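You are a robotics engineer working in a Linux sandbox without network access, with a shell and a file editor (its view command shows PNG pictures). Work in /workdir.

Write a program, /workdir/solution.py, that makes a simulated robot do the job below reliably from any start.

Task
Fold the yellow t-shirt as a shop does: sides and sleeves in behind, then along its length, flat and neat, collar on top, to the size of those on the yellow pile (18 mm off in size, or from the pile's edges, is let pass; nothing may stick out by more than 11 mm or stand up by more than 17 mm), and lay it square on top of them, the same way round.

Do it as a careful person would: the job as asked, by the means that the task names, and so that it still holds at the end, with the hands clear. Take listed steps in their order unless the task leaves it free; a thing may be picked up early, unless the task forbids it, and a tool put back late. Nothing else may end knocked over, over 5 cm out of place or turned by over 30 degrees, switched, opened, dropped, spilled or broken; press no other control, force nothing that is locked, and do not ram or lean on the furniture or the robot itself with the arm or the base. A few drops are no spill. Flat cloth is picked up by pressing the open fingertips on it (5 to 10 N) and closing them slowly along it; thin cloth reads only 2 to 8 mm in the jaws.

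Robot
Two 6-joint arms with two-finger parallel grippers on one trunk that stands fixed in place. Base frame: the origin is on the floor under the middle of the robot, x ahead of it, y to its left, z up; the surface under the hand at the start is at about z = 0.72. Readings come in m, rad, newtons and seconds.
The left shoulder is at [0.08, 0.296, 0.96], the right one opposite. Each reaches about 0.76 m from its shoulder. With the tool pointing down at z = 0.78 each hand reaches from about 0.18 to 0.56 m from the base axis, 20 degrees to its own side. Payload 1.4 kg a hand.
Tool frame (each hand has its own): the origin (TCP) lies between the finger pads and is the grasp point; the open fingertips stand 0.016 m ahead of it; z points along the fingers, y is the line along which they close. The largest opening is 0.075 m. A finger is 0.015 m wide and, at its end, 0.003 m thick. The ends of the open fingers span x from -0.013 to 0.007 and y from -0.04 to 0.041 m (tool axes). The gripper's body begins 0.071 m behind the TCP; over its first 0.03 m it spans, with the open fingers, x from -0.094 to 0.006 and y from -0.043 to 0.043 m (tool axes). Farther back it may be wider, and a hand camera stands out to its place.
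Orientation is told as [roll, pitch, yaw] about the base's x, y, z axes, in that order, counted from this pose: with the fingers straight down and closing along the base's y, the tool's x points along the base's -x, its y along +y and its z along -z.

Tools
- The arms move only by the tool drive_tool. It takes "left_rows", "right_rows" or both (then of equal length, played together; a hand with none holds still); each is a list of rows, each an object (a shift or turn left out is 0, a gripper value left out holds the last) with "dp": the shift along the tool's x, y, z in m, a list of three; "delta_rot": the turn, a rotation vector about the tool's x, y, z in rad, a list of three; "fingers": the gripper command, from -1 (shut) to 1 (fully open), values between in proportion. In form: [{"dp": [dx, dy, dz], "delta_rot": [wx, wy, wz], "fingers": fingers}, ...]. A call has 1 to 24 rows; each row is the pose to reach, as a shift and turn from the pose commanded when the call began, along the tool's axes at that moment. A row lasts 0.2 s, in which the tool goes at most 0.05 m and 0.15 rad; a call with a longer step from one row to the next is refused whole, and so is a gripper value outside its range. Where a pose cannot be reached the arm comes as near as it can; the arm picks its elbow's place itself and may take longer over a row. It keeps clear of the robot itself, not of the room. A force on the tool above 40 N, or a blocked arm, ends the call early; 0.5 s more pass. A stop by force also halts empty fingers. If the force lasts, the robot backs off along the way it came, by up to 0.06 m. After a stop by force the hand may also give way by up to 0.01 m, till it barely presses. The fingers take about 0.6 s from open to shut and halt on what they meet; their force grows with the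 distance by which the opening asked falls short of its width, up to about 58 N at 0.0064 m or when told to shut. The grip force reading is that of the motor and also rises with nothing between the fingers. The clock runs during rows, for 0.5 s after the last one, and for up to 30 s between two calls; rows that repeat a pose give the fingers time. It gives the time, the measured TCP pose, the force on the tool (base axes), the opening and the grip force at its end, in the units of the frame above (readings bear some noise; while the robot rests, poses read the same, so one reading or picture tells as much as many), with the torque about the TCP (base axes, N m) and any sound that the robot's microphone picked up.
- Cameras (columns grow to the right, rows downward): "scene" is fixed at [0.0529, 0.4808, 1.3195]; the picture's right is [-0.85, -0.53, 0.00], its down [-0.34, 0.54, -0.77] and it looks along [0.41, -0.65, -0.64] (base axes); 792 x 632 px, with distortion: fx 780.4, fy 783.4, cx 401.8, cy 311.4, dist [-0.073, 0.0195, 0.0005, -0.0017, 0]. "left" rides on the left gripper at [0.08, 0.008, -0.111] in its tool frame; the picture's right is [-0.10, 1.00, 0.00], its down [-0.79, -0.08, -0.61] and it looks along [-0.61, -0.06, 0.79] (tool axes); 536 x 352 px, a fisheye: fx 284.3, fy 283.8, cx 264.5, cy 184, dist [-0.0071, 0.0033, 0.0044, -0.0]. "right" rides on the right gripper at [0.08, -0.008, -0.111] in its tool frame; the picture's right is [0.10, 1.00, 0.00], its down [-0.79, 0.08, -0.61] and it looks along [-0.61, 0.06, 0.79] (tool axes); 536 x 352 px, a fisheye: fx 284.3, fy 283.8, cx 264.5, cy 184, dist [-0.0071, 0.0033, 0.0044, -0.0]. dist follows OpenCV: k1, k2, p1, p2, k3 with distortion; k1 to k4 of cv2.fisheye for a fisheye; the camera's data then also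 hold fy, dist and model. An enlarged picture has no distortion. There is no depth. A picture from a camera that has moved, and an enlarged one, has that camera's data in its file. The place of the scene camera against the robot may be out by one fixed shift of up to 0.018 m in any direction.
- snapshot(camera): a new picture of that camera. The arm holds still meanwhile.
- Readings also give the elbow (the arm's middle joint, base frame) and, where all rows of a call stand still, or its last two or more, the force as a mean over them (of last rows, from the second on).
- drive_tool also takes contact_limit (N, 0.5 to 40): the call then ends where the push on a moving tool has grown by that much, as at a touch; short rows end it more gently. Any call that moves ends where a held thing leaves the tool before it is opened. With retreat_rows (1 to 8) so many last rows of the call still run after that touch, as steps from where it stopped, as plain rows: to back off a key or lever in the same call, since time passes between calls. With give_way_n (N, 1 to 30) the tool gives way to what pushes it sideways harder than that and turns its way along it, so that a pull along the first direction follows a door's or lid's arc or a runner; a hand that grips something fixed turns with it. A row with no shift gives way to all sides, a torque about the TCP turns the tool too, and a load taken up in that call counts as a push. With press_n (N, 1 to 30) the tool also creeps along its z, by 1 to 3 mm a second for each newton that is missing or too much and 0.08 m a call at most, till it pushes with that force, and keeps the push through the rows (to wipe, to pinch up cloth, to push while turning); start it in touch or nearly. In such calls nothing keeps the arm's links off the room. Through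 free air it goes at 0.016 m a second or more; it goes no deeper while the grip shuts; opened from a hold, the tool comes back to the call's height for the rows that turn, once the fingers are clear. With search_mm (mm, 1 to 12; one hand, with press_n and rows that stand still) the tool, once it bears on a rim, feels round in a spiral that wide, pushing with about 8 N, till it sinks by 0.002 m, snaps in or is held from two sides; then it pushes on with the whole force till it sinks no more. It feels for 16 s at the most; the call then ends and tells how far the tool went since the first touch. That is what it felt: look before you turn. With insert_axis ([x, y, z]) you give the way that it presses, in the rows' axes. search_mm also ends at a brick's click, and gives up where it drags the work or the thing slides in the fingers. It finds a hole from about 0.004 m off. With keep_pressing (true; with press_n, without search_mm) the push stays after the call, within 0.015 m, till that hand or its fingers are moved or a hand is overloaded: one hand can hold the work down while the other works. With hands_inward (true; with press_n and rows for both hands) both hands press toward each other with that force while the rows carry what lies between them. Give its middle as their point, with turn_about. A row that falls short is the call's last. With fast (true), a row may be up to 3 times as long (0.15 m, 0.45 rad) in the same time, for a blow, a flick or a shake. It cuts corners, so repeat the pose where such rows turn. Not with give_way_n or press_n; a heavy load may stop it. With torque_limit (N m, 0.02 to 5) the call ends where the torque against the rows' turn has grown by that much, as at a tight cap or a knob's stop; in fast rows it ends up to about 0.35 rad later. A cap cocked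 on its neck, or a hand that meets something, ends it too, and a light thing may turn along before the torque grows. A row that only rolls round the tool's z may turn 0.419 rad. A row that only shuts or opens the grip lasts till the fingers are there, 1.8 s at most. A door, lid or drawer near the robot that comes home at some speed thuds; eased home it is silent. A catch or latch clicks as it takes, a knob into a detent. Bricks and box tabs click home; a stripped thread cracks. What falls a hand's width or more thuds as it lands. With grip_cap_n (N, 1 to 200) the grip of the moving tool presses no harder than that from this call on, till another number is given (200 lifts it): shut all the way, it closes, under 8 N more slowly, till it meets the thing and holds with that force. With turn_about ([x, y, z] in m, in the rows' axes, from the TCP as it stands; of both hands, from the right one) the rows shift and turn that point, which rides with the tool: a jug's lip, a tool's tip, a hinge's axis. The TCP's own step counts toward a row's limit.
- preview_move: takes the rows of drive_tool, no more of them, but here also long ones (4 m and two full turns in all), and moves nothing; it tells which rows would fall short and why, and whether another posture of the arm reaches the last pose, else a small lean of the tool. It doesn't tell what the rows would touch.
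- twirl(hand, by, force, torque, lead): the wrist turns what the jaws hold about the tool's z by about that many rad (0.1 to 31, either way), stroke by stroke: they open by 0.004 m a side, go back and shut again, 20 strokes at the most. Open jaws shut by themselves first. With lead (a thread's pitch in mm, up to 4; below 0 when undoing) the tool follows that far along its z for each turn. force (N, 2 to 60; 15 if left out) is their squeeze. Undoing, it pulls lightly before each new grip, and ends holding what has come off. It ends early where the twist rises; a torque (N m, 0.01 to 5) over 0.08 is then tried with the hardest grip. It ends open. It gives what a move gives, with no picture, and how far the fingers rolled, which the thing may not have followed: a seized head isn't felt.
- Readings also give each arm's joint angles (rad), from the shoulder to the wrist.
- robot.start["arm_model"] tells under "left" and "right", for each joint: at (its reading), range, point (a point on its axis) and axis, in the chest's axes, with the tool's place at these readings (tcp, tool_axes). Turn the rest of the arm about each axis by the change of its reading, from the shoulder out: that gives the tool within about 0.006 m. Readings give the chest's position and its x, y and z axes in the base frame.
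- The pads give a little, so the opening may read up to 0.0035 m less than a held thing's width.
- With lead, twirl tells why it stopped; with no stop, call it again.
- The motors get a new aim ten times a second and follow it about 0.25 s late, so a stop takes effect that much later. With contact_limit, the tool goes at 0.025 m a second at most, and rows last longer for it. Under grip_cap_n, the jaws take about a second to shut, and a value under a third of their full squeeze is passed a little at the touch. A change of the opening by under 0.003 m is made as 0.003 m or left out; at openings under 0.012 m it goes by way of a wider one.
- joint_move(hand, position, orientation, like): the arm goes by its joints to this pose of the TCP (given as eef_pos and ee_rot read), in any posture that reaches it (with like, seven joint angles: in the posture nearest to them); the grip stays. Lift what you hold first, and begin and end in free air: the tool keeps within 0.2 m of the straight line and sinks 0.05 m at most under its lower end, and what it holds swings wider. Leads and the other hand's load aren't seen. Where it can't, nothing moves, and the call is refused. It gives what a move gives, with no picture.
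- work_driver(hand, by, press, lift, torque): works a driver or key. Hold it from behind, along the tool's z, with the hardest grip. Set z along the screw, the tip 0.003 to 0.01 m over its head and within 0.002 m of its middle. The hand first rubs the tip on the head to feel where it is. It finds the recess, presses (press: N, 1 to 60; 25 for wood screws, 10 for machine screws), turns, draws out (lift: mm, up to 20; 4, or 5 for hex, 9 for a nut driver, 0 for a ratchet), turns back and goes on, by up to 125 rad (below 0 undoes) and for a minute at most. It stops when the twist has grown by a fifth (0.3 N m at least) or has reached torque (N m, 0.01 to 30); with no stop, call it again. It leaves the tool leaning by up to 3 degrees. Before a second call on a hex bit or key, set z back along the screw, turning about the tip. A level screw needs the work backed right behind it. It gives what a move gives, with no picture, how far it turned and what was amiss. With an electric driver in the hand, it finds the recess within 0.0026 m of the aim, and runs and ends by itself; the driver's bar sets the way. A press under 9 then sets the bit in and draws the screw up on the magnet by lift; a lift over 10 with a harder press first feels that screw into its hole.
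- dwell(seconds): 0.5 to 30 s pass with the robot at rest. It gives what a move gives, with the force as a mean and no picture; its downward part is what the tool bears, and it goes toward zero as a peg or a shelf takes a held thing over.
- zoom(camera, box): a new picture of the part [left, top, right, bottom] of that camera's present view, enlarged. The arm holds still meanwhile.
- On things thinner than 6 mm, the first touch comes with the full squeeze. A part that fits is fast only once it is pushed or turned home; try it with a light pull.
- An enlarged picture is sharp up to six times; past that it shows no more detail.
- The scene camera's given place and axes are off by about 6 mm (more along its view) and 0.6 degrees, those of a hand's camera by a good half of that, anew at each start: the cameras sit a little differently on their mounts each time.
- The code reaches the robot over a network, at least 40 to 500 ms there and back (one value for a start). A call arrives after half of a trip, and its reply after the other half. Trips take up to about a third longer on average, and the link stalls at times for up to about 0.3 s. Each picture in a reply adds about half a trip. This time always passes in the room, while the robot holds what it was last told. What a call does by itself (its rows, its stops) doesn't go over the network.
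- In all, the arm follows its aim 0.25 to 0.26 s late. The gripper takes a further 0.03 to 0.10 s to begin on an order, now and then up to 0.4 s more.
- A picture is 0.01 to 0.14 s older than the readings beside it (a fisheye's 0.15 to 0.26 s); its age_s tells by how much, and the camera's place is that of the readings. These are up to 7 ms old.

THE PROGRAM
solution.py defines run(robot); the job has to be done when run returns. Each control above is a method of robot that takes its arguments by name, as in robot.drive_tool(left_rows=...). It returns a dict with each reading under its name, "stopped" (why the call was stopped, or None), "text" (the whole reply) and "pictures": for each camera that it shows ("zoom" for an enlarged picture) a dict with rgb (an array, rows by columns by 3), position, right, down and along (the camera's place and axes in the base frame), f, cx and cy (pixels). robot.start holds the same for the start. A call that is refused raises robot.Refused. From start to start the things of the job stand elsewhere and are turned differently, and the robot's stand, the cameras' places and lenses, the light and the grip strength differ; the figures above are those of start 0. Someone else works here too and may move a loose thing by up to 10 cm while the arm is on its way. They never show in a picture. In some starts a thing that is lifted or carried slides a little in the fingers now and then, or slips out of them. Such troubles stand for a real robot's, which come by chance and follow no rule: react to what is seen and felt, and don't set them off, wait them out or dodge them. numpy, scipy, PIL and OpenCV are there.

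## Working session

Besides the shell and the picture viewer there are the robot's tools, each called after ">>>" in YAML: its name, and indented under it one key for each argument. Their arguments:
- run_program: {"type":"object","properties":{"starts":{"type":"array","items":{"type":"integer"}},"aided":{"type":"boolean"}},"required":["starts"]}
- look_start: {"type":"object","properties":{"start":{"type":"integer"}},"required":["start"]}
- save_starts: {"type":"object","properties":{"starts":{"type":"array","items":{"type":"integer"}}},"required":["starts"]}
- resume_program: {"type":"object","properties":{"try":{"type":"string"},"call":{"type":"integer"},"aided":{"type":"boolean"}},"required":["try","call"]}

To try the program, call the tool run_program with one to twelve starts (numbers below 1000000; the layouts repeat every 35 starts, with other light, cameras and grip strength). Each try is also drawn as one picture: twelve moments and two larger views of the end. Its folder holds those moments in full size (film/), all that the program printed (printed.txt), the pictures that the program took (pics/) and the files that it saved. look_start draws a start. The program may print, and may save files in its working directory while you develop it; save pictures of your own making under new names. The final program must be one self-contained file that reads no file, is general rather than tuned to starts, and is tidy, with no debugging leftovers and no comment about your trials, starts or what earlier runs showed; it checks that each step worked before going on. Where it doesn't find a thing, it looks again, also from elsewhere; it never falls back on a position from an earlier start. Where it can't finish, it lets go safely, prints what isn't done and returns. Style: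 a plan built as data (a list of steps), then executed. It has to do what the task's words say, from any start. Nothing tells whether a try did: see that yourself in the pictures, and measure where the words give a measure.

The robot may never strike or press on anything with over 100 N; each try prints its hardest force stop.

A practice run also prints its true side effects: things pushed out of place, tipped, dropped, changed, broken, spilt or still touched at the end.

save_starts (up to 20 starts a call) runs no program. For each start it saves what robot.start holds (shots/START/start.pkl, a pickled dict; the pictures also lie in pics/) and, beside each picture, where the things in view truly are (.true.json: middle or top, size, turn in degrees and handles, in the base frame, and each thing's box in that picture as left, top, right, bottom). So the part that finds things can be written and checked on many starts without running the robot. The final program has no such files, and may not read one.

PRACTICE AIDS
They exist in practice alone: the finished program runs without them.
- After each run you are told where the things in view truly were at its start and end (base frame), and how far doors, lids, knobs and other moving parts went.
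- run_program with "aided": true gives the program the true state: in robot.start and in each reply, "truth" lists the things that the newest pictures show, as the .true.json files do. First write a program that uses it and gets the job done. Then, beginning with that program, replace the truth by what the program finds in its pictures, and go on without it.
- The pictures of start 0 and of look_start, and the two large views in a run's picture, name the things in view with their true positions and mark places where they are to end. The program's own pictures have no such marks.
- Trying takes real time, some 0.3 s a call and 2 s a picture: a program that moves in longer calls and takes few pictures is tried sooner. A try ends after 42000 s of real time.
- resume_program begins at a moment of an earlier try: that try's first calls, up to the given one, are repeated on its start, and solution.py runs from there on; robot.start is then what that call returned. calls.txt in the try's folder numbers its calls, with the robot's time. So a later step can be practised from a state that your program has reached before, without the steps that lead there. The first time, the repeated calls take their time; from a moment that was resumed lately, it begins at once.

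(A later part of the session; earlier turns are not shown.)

```bash
cd /workdir; cat src/d_move.py; cat src/a_geom.py
```

```text
# ---------------------------------------------------------------- moving

ROW_SHIFT, ROW_TURN, CALL_ROWS = 0.048, 0.145, 24
BLOCKED = 15                          # a hand that lags under more force than this has met something, and backs off
HOLDING = 0.0012                      # shut jaws that read wider than this have cloth between them
TWO_PLIES = 0.0022                    # and wider than this, a pinch of both the front and the back


def finger_command(opening):
    return float(np.clip(2 * opening / WIDE - 1, -1, 1))


def abreast(rows, facing):
    """Both hands' poses from rows of x, y, z, heading, span, swing, left tilt, right tilt.

    The hands stand side by side across the heading and close along it; swing brings the fingers of both
    forward. The right hand is turned to the left, and the left one either faces it or is turned alike.
    """
    x, y, z, heading, span, swing, *tilts = np.atleast_2d(rows).T
    paths = {}
    for hand, side, tilt in zip(HANDS, (1, -1), tilts):
        out, turn = side * span / 2 * unit(heading + 90), -side if facing else 1
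        paths[hand] = np.column_stack([x + out[0], y + out[1], z, heading + 90 * turn, tilt, swing * turn])
    return paths


def between(left, right, z):
    """The x, y, z, heading and span with which the hands stand at two places."""
    return [*(left + right) / 2, z, (bearing(left - right) + 90) % 360 - 180, np.linalg.norm(left - right)]


class Hands:
    """Both arms, with their grips and cameras."""

    def __init__(self, robot):
        self.robot = robot
        self.arms = {hand: Arm(hand, robot.start) for hand in HANDS}

    def drive(self, rows, **options):
        try:
            reply = self.robot.drive_tool(**{hand + "_rows": rows[hand] for hand in rows}, **options)
        except self.robot.Refused as refusal:
            raise Trouble(f"a move was refused: {refusal}") from refusal
        for arm in self.arms.values():
            arm.read(reply)
        if reply["stopped"]:
            raise Trouble(f"a move was stopped: {reply['stopped']}")

    def follow(self, paths, opening=None, **options):
        """Take the fingertips through poses, a row for each, with more rows where a step is too long."""
        arms = [self.arms[hand] for hand in paths]
        aims = list(zip(*(arm.aims(np.atleast_2d(paths[arm.hand])) for arm in arms)))
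        stages, grips = [[(arm.tcp, arm.rotation) for arm in arms]], []
        for stage, width in zip(aims, np.broadcast_to(opening, len(aims))):
            steps = [(p0, r0, p1 - p0, rotvec(r0.T @ r1)) for (p0, r0), (p1, r1) in zip(stages[-1], stage)]
            count = 1 + int(max(max(np.linalg.norm(shift) / ROW_SHIFT, np.linalg.norm(turn) / ROW_TURN) for *_, shift, turn in steps))
            stages += [[(p0 + shift * k, r0 @ turned(turn * k)) for p0, r0, shift, turn in steps] for k in np.arange(1, count + 1) / count]
            grips += [{} if width is None else {"fingers": finger_command(width)}] * count
        for arm in arms:
            arm.pose = np.atleast_2d(paths[arm.hand])[-1]
        for first in range(0, len(grips), CALL_ROWS):
            begin, *chunk = stages[first:first + CALL_ROWS + 1]
            self.drive({arm.hand: [{"dp": (r0.T @ (stage[i][0] - p0)).tolist(), "delta_rot": rotvec(r0.T @ stage[i][1]).tolist(), **grip}
                                   for stage, grip in zip(chunk, grips[first:])] for i, (arm, (p0, r0)) in enumerate(zip(arms, begin))}, **options)
        for arm in arms:
            lag = arm.rotation.T @ (arm.tip() - arm.pose[:3])
            if np.linalg.norm(lag) > 0.03:
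                if arm.force > BLOCKED:
                    self.drive({arm.hand: [{"dp": (lag * k).tolist()} for k in eased(int(np.linalg.norm(lag) / 0.025) + 1)]})
                raise Trouble(f"the {arm.hand} hand does not get where it should")

    def move(self, goals, opening=None):
        """Go straight to a pose for each hand, and come to rest gently."""
        begins = {hand: self.now(hand) for hand in goals}
        ways = {hand: np.ravel(goals[hand]) - begins[hand] for hand in goals}
        count = 3 + int(max(max(np.linalg.norm(way[:3]) / 0.028, np.linalg.norm(way[3:]) / 5) for way in ways.values()))
        self.follow({hand: begins[hand] + eased(count)[:, None] * ways[hand] for hand in goals}, opening)

    def now(self, hand):
        return np.r_[self.arms[hand].tip(), self.arms[hand].pose[3:]]

    def shifted(self, hands, shift):
        return {hand: self.now(hand) + np.r_[shift, 0, 0, 0] for hand in hands}

    def press(self, poses, force, opening, rows, plumb=False):
        """Set the open fingertips down at these poses and press straight down. Gives the options that go on pressing."""
        self.move(poses, opening)
        down = np.mean([self.arms[hand].rotation.T @ [0, 0, -1] for hand in poses], 0)
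        pressing = {"press_n": force, "insert_axis": (down / np.linalg.norm(down)).tolist()} if plumb else {"press_n": force}
        self.drive({hand: [{"dp": [0, 0, 0]}] * rows for hand in poses}, **pressing)
        return pressing

    def slide(self, paths, force, opening):
        """Come down at the start of each path, press, take what lies there along the paths, and rise."""
        self.move({hand: path[0] + [0, 0, 0.07, 0, 0, 0] for hand, path in paths.items()}, opening)
        self.press({hand: path[0] for hand, path in paths.items()}, force, opening, 7)
        self.follow({hand: path[1:] - path[0] + self.now(hand) for hand, path in paths.items()}, press_n=force)
        self.move(self.shifted(paths, [0, 0, 0.07]))

    def pinch(self, poses, opening, force, stages, plumb):
        """Pick up flat cloth: press the open fingertips on it and close them slowly, in so many stages."""
        pressing = self.press(poses, force, opening, 4, plumb)
        rows = [{"fingers": finger_command(width)} for width in np.linspace(opening, 0, stages + 1)[1:]]
        self.drive({hand: rows for hand in poses}, **pressing)
        self.check_hold(TWO_PLIES)

    def check_hold(self, least=HOLDING):
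        for hand, arm in self.arms.items():
            if arm.opening < least:
                raise Trouble(f"the {hand} hand does not hold the cloth")

    def carry(self, paths):
        self.follow(paths)
        self.check_hold()

    def release(self, away, opening=0.03):
        """Open a little, then leave upward and to the side."""
        leave = np.outer([0, 0.02, 0.04, 0.4, 1], np.r_[away, 0.065, 0, 0, 0])
        self.follow({hand: self.now(hand) + leave for hand in HANDS}, opening)

    def look(self, hands=HANDS):
        return [Picture(self.robot.snapshot(camera=hand)["pictures"][hand], self.arms[hand]) for hand in hands]
"""Fold the yellow t-shirt as a shop does and lay it on the yellow pile.

The shirt is turned on the table till both hands reach its left side, pinched there, lifted and laid
down in a zigzag, which folds both sides in behind. The strip is turned back, pinched across its
middle and laid on the pile, which is drawn within reach for that and pushed back afterwards.
"""
from collections import namedtuple
from contextlib import suppress

import cv2
import numpy as np
from scipy.interpolate import PchipInterpolator, RBFInterpolator
from scipy.spatial.transform import Rotation

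HANDS = ("left", "right")
TABLE = 0.72                          # height of the table top
TOOL_DOWN = np.diag([-1.0, 1.0, -1.0])
FINGERTIP = 0.016                     # how far the fingertips stand ahead of the TCP
WIDE = 0.075                          # the largest opening


class Trouble(Exception):
    """A step did not work."""


# ---------------------------------------------------------------- geometry
# A pose is (x, y, z, yaw, tilt, lean) of the fingertips, in m and degrees. The fingers close across
# the yaw; tilt swings them forward along it, lean to its right. The camera rides behind them.

def unit(degrees):
    return np.array([np.cos(np.radians(degrees)), np.sin(np.radians(degrees))])


def bearing(vector):
    return np.degrees(np.arctan2(vector[1], vector[0]))


def skew(v):
    return np.array([[0, -v[2], v[1]], [v[2], 0, -v[0]], [-v[1], v[0], 0]])


def turned(rotvec):
    return cv2.Rodrigues(np.asarray(rotvec, float))[0]


def rotvec(matrix):
    return cv2.Rodrigues(matrix)[0].ravel()


def squared_up(axes):
    u, _, vt = np.linalg.svd(np.array(axes, float).T)
    return u @ vt


def tool_axes(yaw, tilt, lean):
    yaw, tilt, lean = np.radians([yaw, tilt, lean])
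    return turned([0, 0, yaw]) @ turned([-lean, 0, 0]) @ turned([0, -tilt, 0]) @ TOOL_DOWN


def eased(count):
    """Fractions of a way, one for each row, slow at both ends."""
    t = np.arange(1, count + 1) / count
    return t - 0.8 * np.sin(2 * np.pi * t) / (2 * np.pi)


def curve(waypoints, count):
    """Rows along a smooth curve through waypoints that begin with x, y, z."""
    waypoints = np.array(waypoints, float)
    way = np.r_[0, np.cumsum(np.linalg.norm(np.diff(waypoints[:, :3], axis=0), axis=1) + 1e-4)]
    return PchipInterpolator(way / way[-1], waypoints)(eased(count))


# ---------------------------------------------------------------- arms
# An arm's error is what its readings leave out: six joint offsets (rad) and a shift (m).

ERROR_SPREAD = np.r_[np.radians([0.8, 0.5, 0.6, 2.0, 1.8, 2.2]), 0.003, 0.003, 0.005]
PLAY = np.r_[np.radians([0.1, 0.1, 0.15, 0.7, 0.5, 0.4]), 0.0015, 0.0015, 0.002]
SEEN_TOO_HIGH = 0.004                 # how much higher a hand seems in its own pictures than it is
JOINTS = [0, 1, 3, 4, 5, 6]           # the seventh listed joint is fixed


class Arm:
    """One arm's kinematics, its latest readings and its estimated error."""

    def __init__(self, hand, start):
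        model, chest = start["arm_model"][hand], np.array(start["chest position"])
        axes = np.array(model["axis"])[JOINTS]
        self.hand = hand
        self.zero = np.array(model["at"])[JOINTS]
        self.points = np.array(model["point"])[JOINTS] + chest
        self.axes = axes / np.linalg.norm(axes, axis=1, keepdims=True)
        self.zero_axes = squared_up(model["tool_axes"])
        self.zero_tip = np.array(model["tcp"]) + chest + self.zero_axes[:, 2] * FINGERTIP
        self.limits = np.array(model["range"])[JOINTS] + np.outer([0.07, 0.07, 0.07, 0.07, 0.07, 0.03], [1, -1])
        self.limits[2, 0] = 0.72      # a nearly straight elbow misreads forces
        self.usual_error = np.zeros(9)
        self.error = np.zeros(9)
        self.read(start)
        self.pose = np.r_[self.tip(), np.degrees(start[hand + "_ee_rot"][2]), 0, 0]

    def read(self, reply):
        self.tcp = np.array(reply[self.hand + "_eef_pos"])
        self.rotation = Rotation.from_euler("xyz", reply[self.hand + "_ee_rot"]).as_matrix() @ TOOL_DOWN
        self.joints = np.array(reply[self.hand + "_joint angles"])[JOINTS]
        self.opening, self.force = reply[self.hand + "_opening"], np.linalg.norm(reply[self.hand + "_force"])

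    def forward(self, joints):
        """Fingertip, tool axes, and how a turn of each joint shifts and turns the fingertip."""
        rotation, shift, points, axes = np.eye(3), np.zeros(3), np.zeros((6, 3)), np.zeros((6, 3))
        for i in range(6):
            points[i], axes[i] = rotation @ self.points[i] + shift, rotation @ self.axes[i]
            rotation = rotation @ turned(self.axes[i] * (joints[i] - self.zero[i]))
            shift = points[i] - rotation @ self.points[i]
        tip = rotation @ self.zero_tip + shift
        return tip, rotation @ self.zero_axes, np.vstack([np.cross(axes, tip - points).T, axes.T])

    def error_effect(self, joints, point=None):
        """The matrix that takes an error to the shift and turn of the fingertip, or of a point on the hand."""
        tip, _, effect = self.forward(joints)
        if point is not None:
            effect[:3] -= skew(point - tip) @ effect[3:]
        return np.hstack([effect, np.eye(6, 3)])

    def slip(self, joints):
        """The shift and turn from the fingertips as read to the true ones. An upright hand's height is as read."""
        slip, slant = self.error_effect(joints) @ self.error, 1 + self.forward(joints)[1][2, 2]
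        slip[2] = (slip[2] - SEEN_TOO_HIGH) * min(slant / 0.1, 1)
        return slip

    def tip(self):
        return self.tcp + self.rotation[:, 2] * FINGERTIP + self.slip(self.joints)[:3]

    def inverse(self, tip, rotation, joints):
        """Joints that put the fingertips there, with the nearest orientation that the arm can take."""
        weight = np.r_[1, 1, 1, 0.02, 0.02, 0.02]
        low, high = self.limits.T - [np.minimum(self.usual_error[:6], 0), np.maximum(self.usual_error[:6], 0)]
        for _ in range(30):
            now, axes, effect = self.forward(joints)
            miss, effect, free = weight * np.r_[tip - now, rotvec(rotation @ axes.T)], weight[:, None] * effect, np.ones(6, bool)
            for _ in range(6):
                step = np.linalg.solve((effect * free).T @ (effect * free) + 2e-5 * np.eye(6), (effect * free).T @ miss)
                stuck = free & np.where(step < 0, joints <= low, joints >= high)
                if not stuck.any():
                    break
                free[stuck.argmax()] = False
            size = np.abs(step).max()
            joints = np.clip(joints + step * min(1, 0.3 / max(size, 1e-9)), low, high)
            if size < 2e-3:
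                break
        return joints

    def tilt_needed(self, place, yaw):
        """The least tilt with which the fingertips reach a place on the table, both at one height."""
        for tilt in range(0, 42, 3):
            axes = tool_axes(yaw, tilt, 0)
            reached = self.forward(self.inverse(np.r_[place, TABLE + 0.04], axes, self.zero))[1]
            if np.linalg.norm(rotvec(axes @ reached.T)) < 0.015:
                break
        return tilt

    def aims(self, poses):
        """The TCP places and tool axes to command so that the fingertips truly take these poses."""
        aims, joints = [], self.joints
        for pose in poses:
            slip = self.slip(joints)
            tip = pose[:3] - slip[:3]
            joints = self.inverse(tip, turned(-slip[3:]) @ tool_axes(*pose[3:]), joints)
            axes = self.forward(joints)[1]
            aims.append((tip - axes[:, 2] * FINGERTIP, axes))
        return aims
```

```bash
cd /workdir; cat src/b_vision.py src/c_shapes.py; cat src/z_dev.py src/x_extra.py; cat build.py mk22.py mk16.py
```

```text
# ---------------------------------------------------------------- seeing

BADGE_RADIUS = 0.030
SLACK = 0.007                         # how far cloth usually lies from its ideal outline


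class Picture:
    """A hand camera's picture with the table's colour as white, and the arm's posture at the time."""

    def __init__(self, data, arm):
        image = cv2.GaussianBlur(data["rgb"].astype(np.float32), (0, 0), 0.8) + 3
        few = image[::4, ::4].reshape(-1, 3)
        palest = few.min(1)
        self.image = image / np.median(few[palest >= np.percentile(palest, 90)], 0)
        self.focal, self.middle = np.array([data["f"], data["fy"]]), np.array([data["cx"], data["cy"]])
        self.lens = np.r_[np.array(data["dist"])[3::-1], 1]
        self.axes, self.place = squared_up([data["right"], data["down"], data["along"]]), np.array(data["position"])
        self.arm, self.effect = arm, arm.error_effect(arm.joints, self.place)
        self.error = arm.usual_error

    def camera(self):
        slip = self.effect @ self.error
        return self.place + slip[:3], turned(slip[3:]) @ self.axes

    def pixels(self, points):
        place, axes = self.camera()
        seen = (points - place) @ axes
        aside = np.hypot(seen[..., 0], seen[..., 1]) + 1e-9
        angle = np.arctan2(aside, seen[..., 2])
        return self.middle + self.focal * seen[..., :2] * (angle * np.polyval(self.lens, angle ** 2) / aside)[..., None]

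    def rays(self, pixels):
        """Directions in the camera's axes."""
        flat = (pixels - self.middle) / self.focal
        angle = radius = np.linalg.norm(flat, axis=1) + 1e-9
        for _ in range(3):
            angle = radius / np.polyval(self.lens, angle ** 2)
        return np.c_[flat * (np.sin(angle) / radius)[:, None], np.cos(angle)]

    def colours(self, pixels):
        """At a grid of pixels: yellowness, whether it is yellow cloth, whether it is white."""
        colour = cv2.remap(self.image, pixels.astype(np.float32), None, cv2.INTER_LINEAR)
        red, green, blue = np.moveaxis(colour, -1, 0)
        tint = green - blue
        cloth = (tint > 0.42 * green) & (green > 0.2) & (red < 1.45 * green)
        return tint, cloth, (np.abs(tint) < 0.22 * green) & (green > 0.36)

    def edges(self, points, normals, reach):
        """Where cloth gives way to white along each normal: found or not, the pixel, and metres per pixel."""
        count, steps = 41, np.linspace(-reach, reach, 41)
        pixels = self.pixels(points[:, None] + normals[:, None] * steps[:, None])
        tint, cloth, white = self.colours(pixels)
        pitch = np.linalg.norm(pixels[:, -1] - pixels[:, 0], axis=1) / (count - 1) + 1e-3
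        wide = np.clip(np.round(3 / pitch), 1, 9).astype(int)
        narrow, line = np.maximum(wide // 3, 1), np.arange(len(points))

        def at(values, offset):
            return values[line[:, None], np.clip(np.arange(count) + offset[:, None], 0, count - 1)]

        fall = (at(tint, -narrow) - at(tint, narrow)) * (1 - 0.3 * np.abs(steps) / reach)
        fall *= at(cloth, -wide) & (at(tint, wide) < 0.3 * at(tint, -wide)) & at(white, 2 * wide)
        best = fall.argmax(1)
        found = (fall[line, best] > 0.02) & (best > 0) & (best < count - 1)
        return found, pixels[line, best], (steps[1] - steps[0]) / pitch


class Shape:
    """A thing's outline and its white badge, as edge points in its own axes.

    u runs toward the collar and v to the left of that. corners: rows of u, v, z, clockwise. top: the height
    of the upper face. rough: how far the edges' height may be out. Cloth warps as its anchors shift.
    """

    def __init__(self, name, corners, top, rough, badge, anchors=(), tall=False):
        self.name, self.top, self.rough, self.badge, self.tall = name, top, rough, badge, tall
        self.corners = np.array(corners, float)
        self.anchors = np.array(anchors, float).reshape(-1, 2)
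        self.blend = RBFInterpolator(self.anchors, np.eye(len(anchors))) if anchors else lambda points: np.zeros((len(points), 0))
        edge = []
        for a, b in zip(self.corners, np.roll(self.corners, -1, 0)):
            length = np.linalg.norm(b[:2] - a[:2])
            if length > 0.015:
                normal = np.array([a[1] - b[1], b[0] - a[0], 0]) / length
                edge += [(a + (b - a) * k / length, normal, False) for k in np.linspace(0.006, length - 0.006, int(length / 0.012))]
        edge += [(np.r_[badge + BADGE_RADIUS * unit(angle), top], np.r_[-unit(angle), 0], True) for angle in range(0, 360, 18)]
        self.points, self.normals, self.on_badge = (np.array(column) for column in zip(*edge))
        self.shares = self.blend(self.points[:, :2])
        self.give = (self.shares[:, :, None] * self.normals[:, None, :2]).reshape(len(edge), self.anchors.size)

    def stencil(self, heading, cell):
        """A top view for matching: positive on cloth, negative on the badge and just outside."""
        half = int((np.linalg.norm(self.corners[:, :2], axis=1).max() + 0.03) / cell)
        axes = np.array([unit(heading), unit(heading + 90)]) / cell
        inside = np.zeros((2 * half + 1, 2 * half + 1), np.float32)
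        cv2.fillPoly(inside, [np.int32(np.round(self.corners[:, :2] @ axes + half))], 1)
        stencil = 2 * inside - cv2.dilate(inside, np.ones((9, 9)))
        cv2.circle(stencil, tuple(int(k) for k in np.round(self.badge @ axes + half)), int(BADGE_RADIUS / cell), -2, -1)
        return stencil


class Thing:
    """Where a shape lies: its origin, its heading in degrees, and the shifts of its anchors."""

    def __init__(self, shape, place, heading, warp=None):
        self.shape, self.place, self.heading = shape, np.array(place, float), float(heading)
        self.warp = 0 * shape.anchors if warp is None else warp
        self.edge_count, self.agreement = 0, 0.0

    def at(self, u, v):
        u, v = (u, v) + self.shape.blend([[u, v]])[0] @ self.warp
        return self.place + u * unit(self.heading) + v * unit(self.heading + 90)

    def riding_on(self, base):
        """The thing beneath this one, to be known from now on by this one's outline."""
        shape, axes = self.shape, np.array([unit(base.heading), unit(base.heading + 90)])
        corners = [(*axes @ (self.at(u, v) - base.place), z) for u, v, z in shape.corners]
        badge = axes @ (self.at(*shape.badge) - base.place)
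        return Thing(Shape(shape.name, corners, shape.top, shape.rough, badge, tall=True), base.place, base.heading)

    def outline(self):
        axes = turned([0, 0, np.radians(self.heading)]).T
        points = self.shape.points + self.shape.shares @ self.warp @ np.eye(2, 3)
        return points @ axes + np.r_[self.place, 0], self.shape.normals @ axes


def search(pictures, shape, area, headings):
    """The best match of a shape, its origin within an area (x from, x to, y from, y to), in a top view."""
    cell = 0.006
    stencils = [shape.stencil(heading, cell) for heading in headings]
    margin = len(stencils[0]) // 2 * cell
    x, y = np.meshgrid(np.arange(area[0] - margin, area[1] + margin + cell, cell), np.arange(area[2] - margin, area[3] + margin + cell, cell))
    votes = np.zeros(x.shape, np.float32)
    for picture in pictures:
        _, cloth, white = picture.colours(picture.pixels(np.dstack([x, y, np.full(x.shape, shape.top)])))
        votes += cloth.astype(np.float32) - white
    matches = [cv2.minMaxLoc(cv2.matchTemplate(np.clip(votes, -1, 1), stencil, cv2.TM_CCORR)) for stencil in stencils]
    best = int(np.argmax([match[1] for match in matches]))
    return Thing(shape, np.array([area[0], area[2]]) + cell * np.array(matches[best][3]), headings[best])


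def fit(pictures, guess, doubt=0.05, arm_doubt=PLAY, reaches=(0.045, 0.03, 0.018, 0.01, 0.008)):
    """Move a thing's outline onto the edges in the pictures, and refine the arms' errors with it.

    The unknowns are the thing's place, heading and warp, an error for each arm and some play for each picture.
    """
    shape, size = guess.shape, 3 + guess.warp.size
    spread = np.r_[doubt, doubt, doubt * 4, np.full(guess.warp.size, SLACK), np.tile(arm_doubt, 2), np.tile(PLAY, len(pictures))]
    slots = [(size + 9 * HANDS.index(p.arm.hand) + np.arange(9), size + 18 + 9 * i + np.arange(9)) for i, p in enumerate(pictures)]
    unknown = np.zeros(len(spread))

    def apply():
        for picture, (shared, own) in zip(pictures, slots):
            picture.error = picture.arm.usual_error + unknown[shared] + unknown[own]
        return Thing(shape, guess.place + unknown[:2], guess.heading + np.degrees(unknown[2]), guess.warp + unknown[3:size].reshape(-1, 2))

    def slant(picture, points, normals):
        """How far each edge seems to move inward when it rises by one unit."""
        back = picture.camera()[0] - points
        return (back * normals).sum(1) / back[:, 2]

    def in_sight(picture, points, normals):
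        """Grazing views tell nothing, and a tall thing's near sides show its lower layers, not its outline."""
        slants = slant(picture, points, normals)
        steep = np.linalg.norm(picture.camera()[0] - points, axis=1) < 3 * (picture.camera()[0][2] - points[:, 2])
        return steep & (np.abs(slants) * shape.rough < 0.006) & (shape.on_badge | ~((slants > 0.02) & shape.tall))

    thing = apply()
    for reach in reaches:
        points, normals = thing.outline()
        marks = []
        for picture in pictures:
            found, pixels, grain = picture.edges(points, normals, reach)
            found &= in_sight(picture, points, normals)
            noise = np.sqrt(grain ** 2 + (shape.rough * slant(picture, points, normals)) ** 2 + 0.002 ** 2)
            marks.append((found, picture.rays(pixels[found]), noise[found]))
        for _ in range(2):
            normal_matrix, pull, thing_count = np.diag(spread ** -2.0), unknown * spread ** -2.0, 0
            for picture, (shared, own), (found, rays, noise) in zip(pictures, slots, marks):
                place, axes = picture.camera()
                point, normal, way = points[found], normals[found], rays @ axes.T
                way *= ((point[:, 2] - place[2]) / way[:, 2])[:, None]
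                miss = ((place + way - point) * normal).sum(1)
                slide = np.c_[normal[:, :2], -(normal * way).sum(1) / way[:, 2]]
                slope = np.zeros((len(miss), len(unknown)))
                slope[:, :2], slope[:, 3:size] = -normal[:, :2], -shape.give[found]
                slope[:, 2] = -np.cross(place + way - np.r_[thing.place, 0], normal)[:, 2]
                slope[:, shared] = slope[:, own] = np.c_[slide, np.cross(way, slide)] @ picture.effect
                weight = 1 / noise ** 2 / (1 + (miss / np.maximum(1.5 * noise, reach / 4)) ** 2)
                normal_matrix += (slope.T * weight) @ slope
                pull += (slope.T * weight) @ miss
                thing_count += int((np.abs(miss) < 2 * noise).sum())
            unknown -= np.linalg.solve(normal_matrix, pull)
            thing = apply()
            points, normals = thing.outline()
    wrong = 0
    for picture in pictures:
        _, cloth, white = picture.colours(picture.pixels(points[:, None] + normals[:, None] * np.array([[-0.012], [0.012]])))
        wrong += int(((white[:, 0] | cloth[:, 1]) & in_sight(picture, points, normals) & ~shape.on_badge).sum())
    thing.edge_count, thing.agreement = thing_count, thing_count / max(thing_count + wrong, 1)
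    return thing



# ---------------------------------------------------------------- the shirts

HEM, SHOULDER, NECK, BADGE = -0.2435, 0.231, 0.2435, 0.1165     # places along the flat shirt, from its middle
WIDTH, LENGTH, PILE_TOP = 0.215, 0.244, TABLE + 0.058            # of the folded shirts on the pile
PILE_MIDDLE = (0.005, -0.004)                                    # where the top shirt lies in the pile's outline
COLLAR = [(NECK, 0.071), (0.257, 0.059), (0.2465, 0.038), (0.242, 0.015)]
OPEN_SIDE = [(HEM, 0.184), (0.0515, 0.185), (0.0385, 0.222), (0.1395, 0.286), (0.2155, 0.150)]
STRIP_SIDE = [(HEM, 0.096), (0, 0.101), (SHOULDER, 0.106)]       # the strip is the shirt with its sides folded in
PACKET_SIDE = [(-0.122, 0.098), (0.105, 0.11)]                   # the packet is the strip folded along its length
PILE_OUTLINE = [(-0.106, 0.090), (-0.052, 0.098), (0.024, 0.103), (0.090, 0.103), (0.123, 0.072), (0.120, -0.050), (0.113, -0.090),
                (0.090, -0.112), (0.0, -0.112), (-0.050, -0.108), (-0.110, -0.099), (-0.114, -0.040), (-0.110, 0.045)]


def both_sides(left, *height):
    return [(u, v, *height) for u, v in left] + [(u, -v, *height) for u, v in reversed(left)]


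FLAT = Shape("flat shirt", both_sides(OPEN_SIDE + COLLAR, TABLE + 0.0035), TABLE + 0.006, 0.002, (BADGE, 0))
SHIRT = Shape("open shirt", FLAT.corners, FLAT.top, 0.002, FLAT.badge,
              both_sides([(HEM, 0.184), (0.05, 0.185), (0.14, 0.286)]) + [(NECK, 0)])
STRIP = Shape("shirt with its sides in", both_sides(STRIP_SIDE + COLLAR, TABLE + 0.010), TABLE + 0.013, 0.004, FLAT.badge,
              both_sides(STRIP_SIDE) + [FLAT.badge])
PILE = Shape("pile", [(u, v, TABLE + 0.048) for u, v in PILE_OUTLINE], TABLE + 0.053, 0.003, (-0.014, 0.003), tall=True)
ON_PILE = Shape("folded shirt on the pile", both_sides(PACKET_SIDE + [(0.122, 0.075)], PILE_TOP + 0.012), PILE_TOP + 0.025, 0.004, (-0.01, 0),
                both_sides(PACKET_SIDE) + [(-0.01, 0)], tall=True)


# ================================================================ development only
import builtins, inspect, pickle, time, traceback
_LOG, _TXT, _T0 = [], open('log.txt', 'w'), time.time()
def note(*a): builtins.print(*a, file=_TXT, flush=True)
def _where():
    f, names = inspect.currentframe(), []
    while f:
        if f.f_code.co_name in ('carry_out', 'run', '_run'): break
        names.append(f.f_code.co_name); f = f.f_back
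    return '/'.join(n for n in reversed(names) if n not in ('_where', 'drive_tool', 'snapshot', 'drive', '<listcomp>', '<dictcomp>', '_rec', '_fit', 'dwell', 'check'))
_JOB = []
class Spy:
    def __init__(s, robot): s.r, s.start, s.Refused, s.last = robot, robot.start, robot.Refused, robot.start; _LOG.append({**robot.start, 'tag': 'start'})
    def _rec(s, r, kind, **k): _LOG.append({**s.last, **r, 'tag': kind + _where(), **k}); return r
    def drive_tool(s, **a):
        r = s.last = s._rec(s.r.drive_tool(**a), '', args=a); n = len(a.get('left_rows') or a.get('right_rows'))
        note(len(_LOG) - 1, _LOG[-1]['tag'], n, f"t={r['clock']:.1f} real={time.time()-_T0:.0f}", r['stopped'] or '')
        for h in HANDS:
            if h + '_rows' in a and _JOB:
                arm = _JOB[0].hands.arms[h]; arm.read(r); _LOG[-1][h + '_tip'] = arm.tip(); _LOG[-1][h + '_aim'] = arm.pose
                note('     ', h[0], np.round(arm.tip(), 4), 'off', np.round((arm.tip() - arm.pose[:3]) * 1e3, 1), 'F', r[h + '_force'], r[h + '_opening'])
        for l in r['text'].split('\n'):
            if 'reach' in l or 'sound' in l or 'left the' in l or 'leant' in l: note('    >>', l)
        return r
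    def dwell(s, **a): r = s.last = s._rec(s.r.dwell(**a), 'dwell '); return r
    def snapshot(s, camera): return s._rec(s.r.snapshot(camera=camera), 'snap ')
_fit0 = fit
def fit(pictures, guess, *a, **k):
    t0 = time.process_time(); t = _fit0(pictures, guess, *a, **k); name = next((n for n, v in globals().items() if v is t.shape), 'ON_PILE')
    _LOG[-1].setdefault('fits', []).append(dict(shape=name, place=t.place, heading=t.heading, warp=t.warp, n=t.edge_count, agree=t.agreement, errors=[(p.arm.hand, p.error) for p in pictures]))
    note('  FIT', len(_LOG) - 1, name, np.round(t.place, 4), round(t.heading, 1), np.round(t.warp.ravel() * 1e3).astype(int), t.edge_count, round(t.agreement, 2), f'cpu {time.process_time()-t0:.2f}')
    return t
def mark(job, name, cams=('scene',)):
    T = []
    for c in cams: T += job.hands.robot.snapshot(camera=c).get('truth') or []; _LOG[-1]['mark'] = name
    sh = next((t for t in T if 'neck' in t), None); pl = sorted({str(t): t for t in T if t['name'].startswith('folded')}.values(), key=lambda t: t['centre'][2])
    if T: note('TRUTH', name, repr((sh, [(t['centre'], t['yaw'] + 90) for t in pl])))
_A0 = Arm.aims
def _aims(s, poses):
    out = _A0(s, poses); e = [np.degrees(np.linalg.norm(rotvec(R @ tool_axes(*p[3:]).T))) for p, (_, R) in zip(poses, out)]
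    if max(e) > 9: k = int(np.argmax(e)); note('  ORI', s.hand, _where(), round(e[k]), np.round(poses[k], 2))
    return out
Arm.aims = _aims
_J0 = Job.__init__
def _init(s, robot): _J0(s, robot); _JOB.append(s)
Job.__init__ = _init
_T1 = Trouble.__init__
def _ti(s, *a): _T1(s, *a); note('TROUBLE', *a)
Trouble.__init__ = _ti
def _marked(step):
    def check(job):
        try: step.check(job)
        finally: mark(job, step.action.__name__)
    return step._replace(check=check)
_run = run
def run(robot):
    global PLAN
    key = next((tuple(np.round(t['centre'][:2], 3)) for t in robot.start.get('truth') or [] if 'neck' in t), None)
    v = VAR.get(key, VAR.get(None, {})); note('VAR', v); globals().update(v)
    if 'EXTRA' in globals(): EXTRA()
    PLAN = [_marked(s) for s in PLAN]
    try: _run(Spy(robot))
    except Exception: builtins.print(traceback.format_exc()[-600:]); note(traceback.format_exc())
    finally: pickle.dump(_LOG, open('log.pkl', 'wb'))
def EXTRA():
    d0 = Spy.drive_tool
    def drive_tool(s, **a):
        r = d0(s, **a); tag = _LOG[-1]['tag']
        if any(k in tag for k in SCENE_AFTER): s.snapshot('scene'); _LOG[-1]['after'] = tag
        if any(k in tag for k in HAND_AFTER):
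            for h in HANDS: s.snapshot(h); _LOG[-1]['after'] = tag
        return r
    Spy.drive_tool = drive_tool
    i = next(i for i, s in enumerate(PLAN) if s.action is leave_shirt); c0 = PLAN[i].check
    def side_view(job):
        try: c0(job)
        finally:
            job.hands.robot.snapshot('right'); _LOG[-1]['after'] = 'top'
            job.hands.move({'left': [*job.pile.at(0, .215), .80, job.pile.heading - 90, 45, 0]}, WIDE)
            job.hands.robot.snapshot('left'); _LOG[-1]['after'] = 'side'
            job.hands.move({'left': PARKED})
    PLAN[i] = PLAN[i]._replace(check=side_view)
SCENE_AFTER = ('fold_onto_pile/carry', 'fold_onto_pile/pinch/pinch')
HAND_AFTER = ()
from cam import truth
PARTS=['a_geom','b_vision','c_shapes','d_move','e_job']
def source(): return ''.join(open(f'/workdir/src/{p}.py').read().rstrip('\n')+'\n' for p in PARTS)
def build(V=None,extra='',out='solution.py'):
    s=source()
    if V is not None:
        K={}
        for k,v in V.items():
            if k is None: K[None]=v; continue
            c=[x for x in truth(k%35) if 'neck' in x][0]['centre']; K[round(c[0],3),round(c[1],3)]=v
        assert len(K)==len(V)
        s+=open('/workdir/src/z_dev.py').read()+'VAR='+repr(K)+'\n'+extra
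    open('/workdir/'+out,'w').write(s)
if __name__=='__main__': build()
from build import *
build({None:dict(SCENE_AFTER=('fold_onto_pile/pinch/pinch/press/move',),HAND_AFTER=('fold_onto_pile/follow',))},open('src/x_extra.py').read())
from build import *
build({None:{}},open('src/x_extra.py').read())
```

```bash
cd /workdir; cat r45.py r46.py r47.py r13.py r7.py; cat d3.py
```

```text
"""skew seen while holding"""
from r4 import *
def sample(r,which=0):
    L=load(r); A=arms(L)
    F=[F for d in L if d['tag'].startswith('snap fold_onto_pile') for F in d.get('fits',[])]; Fp=[x for x in F if x['shape']=='PILE'][-1]
    P=[]
    for d in L:
        if d.get('after')=='fold_onto_pile/follow' and 'scene' not in d['pictures']:
            p=pic(A,d); p.error=dict(Fp['errors'])[p.arm.hand].copy(); p.d=d; P.append(p)
    k,t,pl=next(x for x in truths(r) if x[0]=='fold_onto_pile'); o,h=np.array(pl[-1][0][:2]),pl[-1][1]
    C=order(loc(t['corners'],o,h))*1e3; nk=loc([t['neck']],o,h)[0]*1e3
    k,t2,pl=next(x for x in truths(r) if x[0]=='leave_shirt'); C2=order(loc(t2['corners'],o,h))*1e3
    return P[:2],Thing(PILE,Fp['place'],Fp['heading']),dict(L=C[2],R=C[1],neck=nk,L2=C2[2],R2=C2[1],o=o,h=h)
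def badge(p,pile):
    H,W=p.image.shape[:2]; r,g,b=np.moveaxis(p.image,-1,0); cloth=((g-b>.42*g)&(r>.8*g)).astype(np.uint8)
    n,lb,st,ce=cv2.connectedComponentsWithStats(1-cloth); e=p.pixels(np.r_[pile.at(-.005,0),PILE_TOP+.028])
    c=[i for i in range(1,n) if 500<st[i,4]<5000 and (b[lb==i]>.6).mean()>.4]
    if not c: return None
    i=min(c,key=lambda i:np.linalg.norm(ce[i]-e)); return ce[i],st[i,4],lb==i
if __name__=='__main__':
  ims=[];rows=[]
  for r in runs('040'):
    P,pile,T=sample(r); o=pile.at(*PILE_MIDDLE); h=pile.heading
    B=[badge(p,pile) for p in P]; X=[np.nan]*4
    if all(b is not None for b in B):
        M=np.zeros((3,3));y=np.zeros(3);cr=[]
        for p,b in zip(P,B):
            c,ax=p.camera(); d=ax@p.rays(b[0][None])[0]; Q=np.eye(3)-np.outer(d,d); M+=Q; y+=Q@c; cr.append((c,d))
        x=np.linalg.solve(M,y); X=list(loc([x],o,h)[0]*1e3-[0,0,800])
        s=np.linalg.solve(np.c_[cr[0][1][:2],-cr[1][1][:2]],(cr[1][0]-cr[0][0])[:2]); X.append(loc([cr[0][0]+s[0]*cr[0][1]],o,h)[0,1]*1e3)
    rows.append([(T['L'][1]+T['R'][1])/2,T['neck'][1],*X]); print(r[9:],np.round(rows[-1],1),np.round(T['L']),np.round(T['R']),np.round(loc([[*o,0]],T['o'],T['h'])[0,:2]*1e3),round(h-T['h'],1))
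    im=[u8(topview(p,o,h,PILE_TOP+.012,.22,.2,.001))[:220] for p in P]
    for m in im:
        cv2.rectangle(m,(200-107,220-122),(200+107,400),(0,0,255),1)
        for k in 'LR': cv2.circle(m,(int(200-T[k][1]),int(220-T[k][0])),3,(255,0,0),-1)
    ims+=[lab(im[0],r[9:]),im[1]]
  R=np.array(rows); R=R[~np.isnan(R).any(1)]; print(np.round(np.corrcoef(R.T)[:2]*100)); print(R.std(0))
  grid(ims,4)
from r45 import *
S=[(r,*sample(r)) for r in runs(sys.argv[1])]
def reach(p,pile,side,us,z,agg):
    u,v=np.meshgrid(us,np.arange(.05,.15,.002),indexing='ij')
    pts=np.dstack([pile.at(*PILE_MIDDLE)+u[...,None]*unit(pile.heading)+side*v[...,None]*unit(pile.heading+90),np.full(u.shape,PILE_TOP+z)])
    tint,cloth,white=p.colours(p.pixels(pts)); return agg(.05+.002*((tint>0)&~white).sum(1))*side*1e3
for us,z,agg in [(np.arange(.085,.111,.005),.012,np.median),(np.arange(.085,.111,.005),.012,np.max),(np.arange(.095,.121,.005),.012,np.max),(np.arange(.085,.111,.005),.02,np.median),(np.arange(.075,.101,.005),.02,np.median),(np.arange(.095,.121,.005),.012,np.median),(np.arange(.095,.121,.005),.004,np.median),(np.arange(.085,.111,.005),.004,np.median)]:
    R=np.array([[reach(P[0],pile,1,us,z,agg),reach(P[1],pile,-1,us,z,agg),T['L'][1],T['R'][1],T['neck'][1]] for r,P,pile,T in S])
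    e=(R[:,0]+R[:,1])/2; t=(R[:,2]+R[:,3])/2; b=np.polyfit(e,t,1)
    print(us[0],z,agg.__name__,'bias L %.1f(%.1f) R %.1f(%.1f) mid %.1f(%.1f)'%((R[:,0]-R[:,2]).mean(),(R[:,0]-R[:,2]).std(),(R[:,1]-R[:,3]).mean(),(R[:,1]-R[:,3]).std(),(e-t).mean(),(e-t).std()),'fit',np.round(b,2),'res %.1f'%(t-np.polyval(b,e)).std())
    if agg is np.median and z==.012 and us[0]<.09: print(np.c_[[int(s[0][9:]) for s in S],R,e,t])
"""pushes: heights, forces, shear"""
from r4 import *
for n in sys.argv[1:]:
  for r in runs(n):
    L=load(r); T=truths(r); out=[]
    for i,d in enumerate(L):
        if d['tag'].endswith('push_pile/follow') and 'args' in d and 'move' in L[i-1]['tag']:
            a=L[i-1]; raw=lambda d:(d['right_eef_pos'][2]-.016*np.cos(np.radians(15))-.72)*1e3
            out.append('%2.0f>%2.0f(raw %2.0f>%2.0f) dyaw %3.0f Fz %3.0f%s'%(a['right_tip'][2]*1e3-720,d['right_tip'][2]*1e3-720,raw(a),raw(d),d['right_aim'][3]-a['right_aim'][3],d['right_force'][2],' STOP' if d['stopped'] else ''))
    K={k:pl for k,t,pl in T if len(pl)==3}
    sh=[loc([K[k][1][0]],np.array(K[k][0][0][:2]),K[k][0][1])[0,1]*1e3 for k in('leave_shirt','return_pile') if k in K]
    if not sh or not out: continue
    P=[d for d in L if d['tag']=='turn_shirt/turn/slide/press']; Q=[d for d in L if d['tag']=='fetch_pile/slide/press']
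    print(r[:3],r[9:].rjust(4),'shear %4.0f'%(sh[-1]-sh[0]),'tbl %.1f pile %.1f |'%(P[0]['right_tip'][2]*1e3-720,Q[0]['right_tip'][2]*1e3-778),' | '.join(out))
"""pushes against truth"""
from r4 import *
for r in runs(sys.argv[1],sys.argv[2:]):
    L=load(r); print(r[9:],'home',end=' '); pl=None; seen=False
    for i,d in enumerate(L):
        p=sorted([t for t in d.get('truth') or [] if t['name'].startswith('folded')],key=lambda t:t['centre'][2])
        if len(p)==3 and 'pictures' in d and d['pictures']:
            pl=p
            if not seen: print(p[0]['centre'][:2],p[0]['yaw']+90); seen=True
        if 'fits' in d and ('return' in d['tag'] or 'shirt_is_on' in d['tag']) :
            F=d['fits'][-1]; o,h=np.array(pl[0]['centre'][:2]),pl[0]['yaw']+90
            print('    fit',F['shape'],(loc([[*F['place'],0]],o,h)[0][:2]*1e3).round(),round(F['heading']-h,1),'true',o*1e3,h,'stack',[(loc([t['centre']],o,h)[0][:2]*1e3).round().tolist() for t in pl[1:]])
        if 'push_pile' in d['tag'] and 'right_tip' in d and d['right_tip'][2]<.76:
            o,h=np.array(pl[0]['centre'][:2]),pl[0]['yaw']+90
            nxt=sorted([t for t in L[i+1].get('truth') or [] if t['name'].startswith('folded')],key=lambda t:t['centre'][2]) if L[i+1]['tag'].startswith('snap') else []
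            if len(nxt)==3: o,h=np.array(nxt[0]['centre'][:2]),nxt[0]['yaw']+90
            print('    ',i,d['tag'][-12:],'tip in pile',(loc([d['right_tip']],o,h)[0]*1e3-[0,0,720]).round(),'aim yaw',round(d['right_aim'][3]-90-h),'F',d['right_force'],'h',h)
"""python r7.py RUN : numbers and top views of the packet as laid"""
from r4 import *
ims=[]
for r in runs(sys.argv[1],sys.argv[2:]):
    L=load(r); v=eval(open(f'runs/{r}/log.txt').readline()[4:]); T=truths(r)
    P=[d for d in L if d['tag'].startswith('fold_onto_pile/pinch/pinch') and 'press' not in d['tag']]
    print(r[9:],list(v.values()),'jaws',[(round(d['left_opening']*1e3,1),round(d['right_opening']*1e3,1)) for d in P],[l.strip()[8:60] for l in open(f'runs/{r}/log.txt') if l.startswith('TROUBLE')][:3])
    for k,t,pl in T:
        if t and k in('turn_strip',):
            nk=np.array(t['neck'][:2]); c=np.array(t['centre'][:2]); h=bearing(nk-c); o=nk-unit(h)*.2435
            print('   ',k[-5:],f(order(loc(t['corners'],o,h))),'own',f(loc(t['own_corners'],o,h)),t['top_z'])
        if t and pl and k==('leave_shirt' if any(x[0]=='leave_shirt' for x in T) else 'fold_onto_pile'):
            o,h=np.array(pl[-1][0][:2]),pl[-1][1]; C=order(loc(t['corners'],o,h))*1e3
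            print('    laid ',f(C/1e3),'own',f(loc(t['own_corners']+[t['neck']],o,h),.782),t['top_z'],'W %d %d mid %d %d'%(C[3,1]-C[0,1],C[2,1]-C[1,1],(C[3,1]+C[0,1])/2,(C[2,1]+C[1,1])/2),'pile',[int(x*1e3) for x in loc([p[0] for p in pl],o,h)[:2,0]],round(h))
            I=fits(L,'shirt_is_on_pile')
            if I:
                P,F=fitpics(L,I[0]); im=u8(topview(P[0],o,h,.795,.168,.168,.0012))[:280,:280]; cv2.rectangle(im,(140-89,140-102),(140+89,140+102),(0,0,255),1); ims.append(lab(im,f"{r[9:]} {t['top_z']}"))
grid(ims,6)
"""dry runs of given variants over layouts: shortfalls of place and orientation"""
from build import *
import sys,dry,io,contextlib
def check(V,starts=None):
    for s,v in V.items():
        build({None:v},'','tmp/sol_dry.py'); f=io.StringIO()
        with contextlib.redirect_stdout(f): dry.dry(s,'/workdir/tmp/sol_dry.py')
        t=f.getvalue().strip().split('\n'); print(s,t[-1],t[:-1][:4])
        for l in open('tmp/log.txt'):
            if 'ORI' in l or 'TROUBLE' in l or 'Error' in l: print('    ',l.strip()[:150])
```

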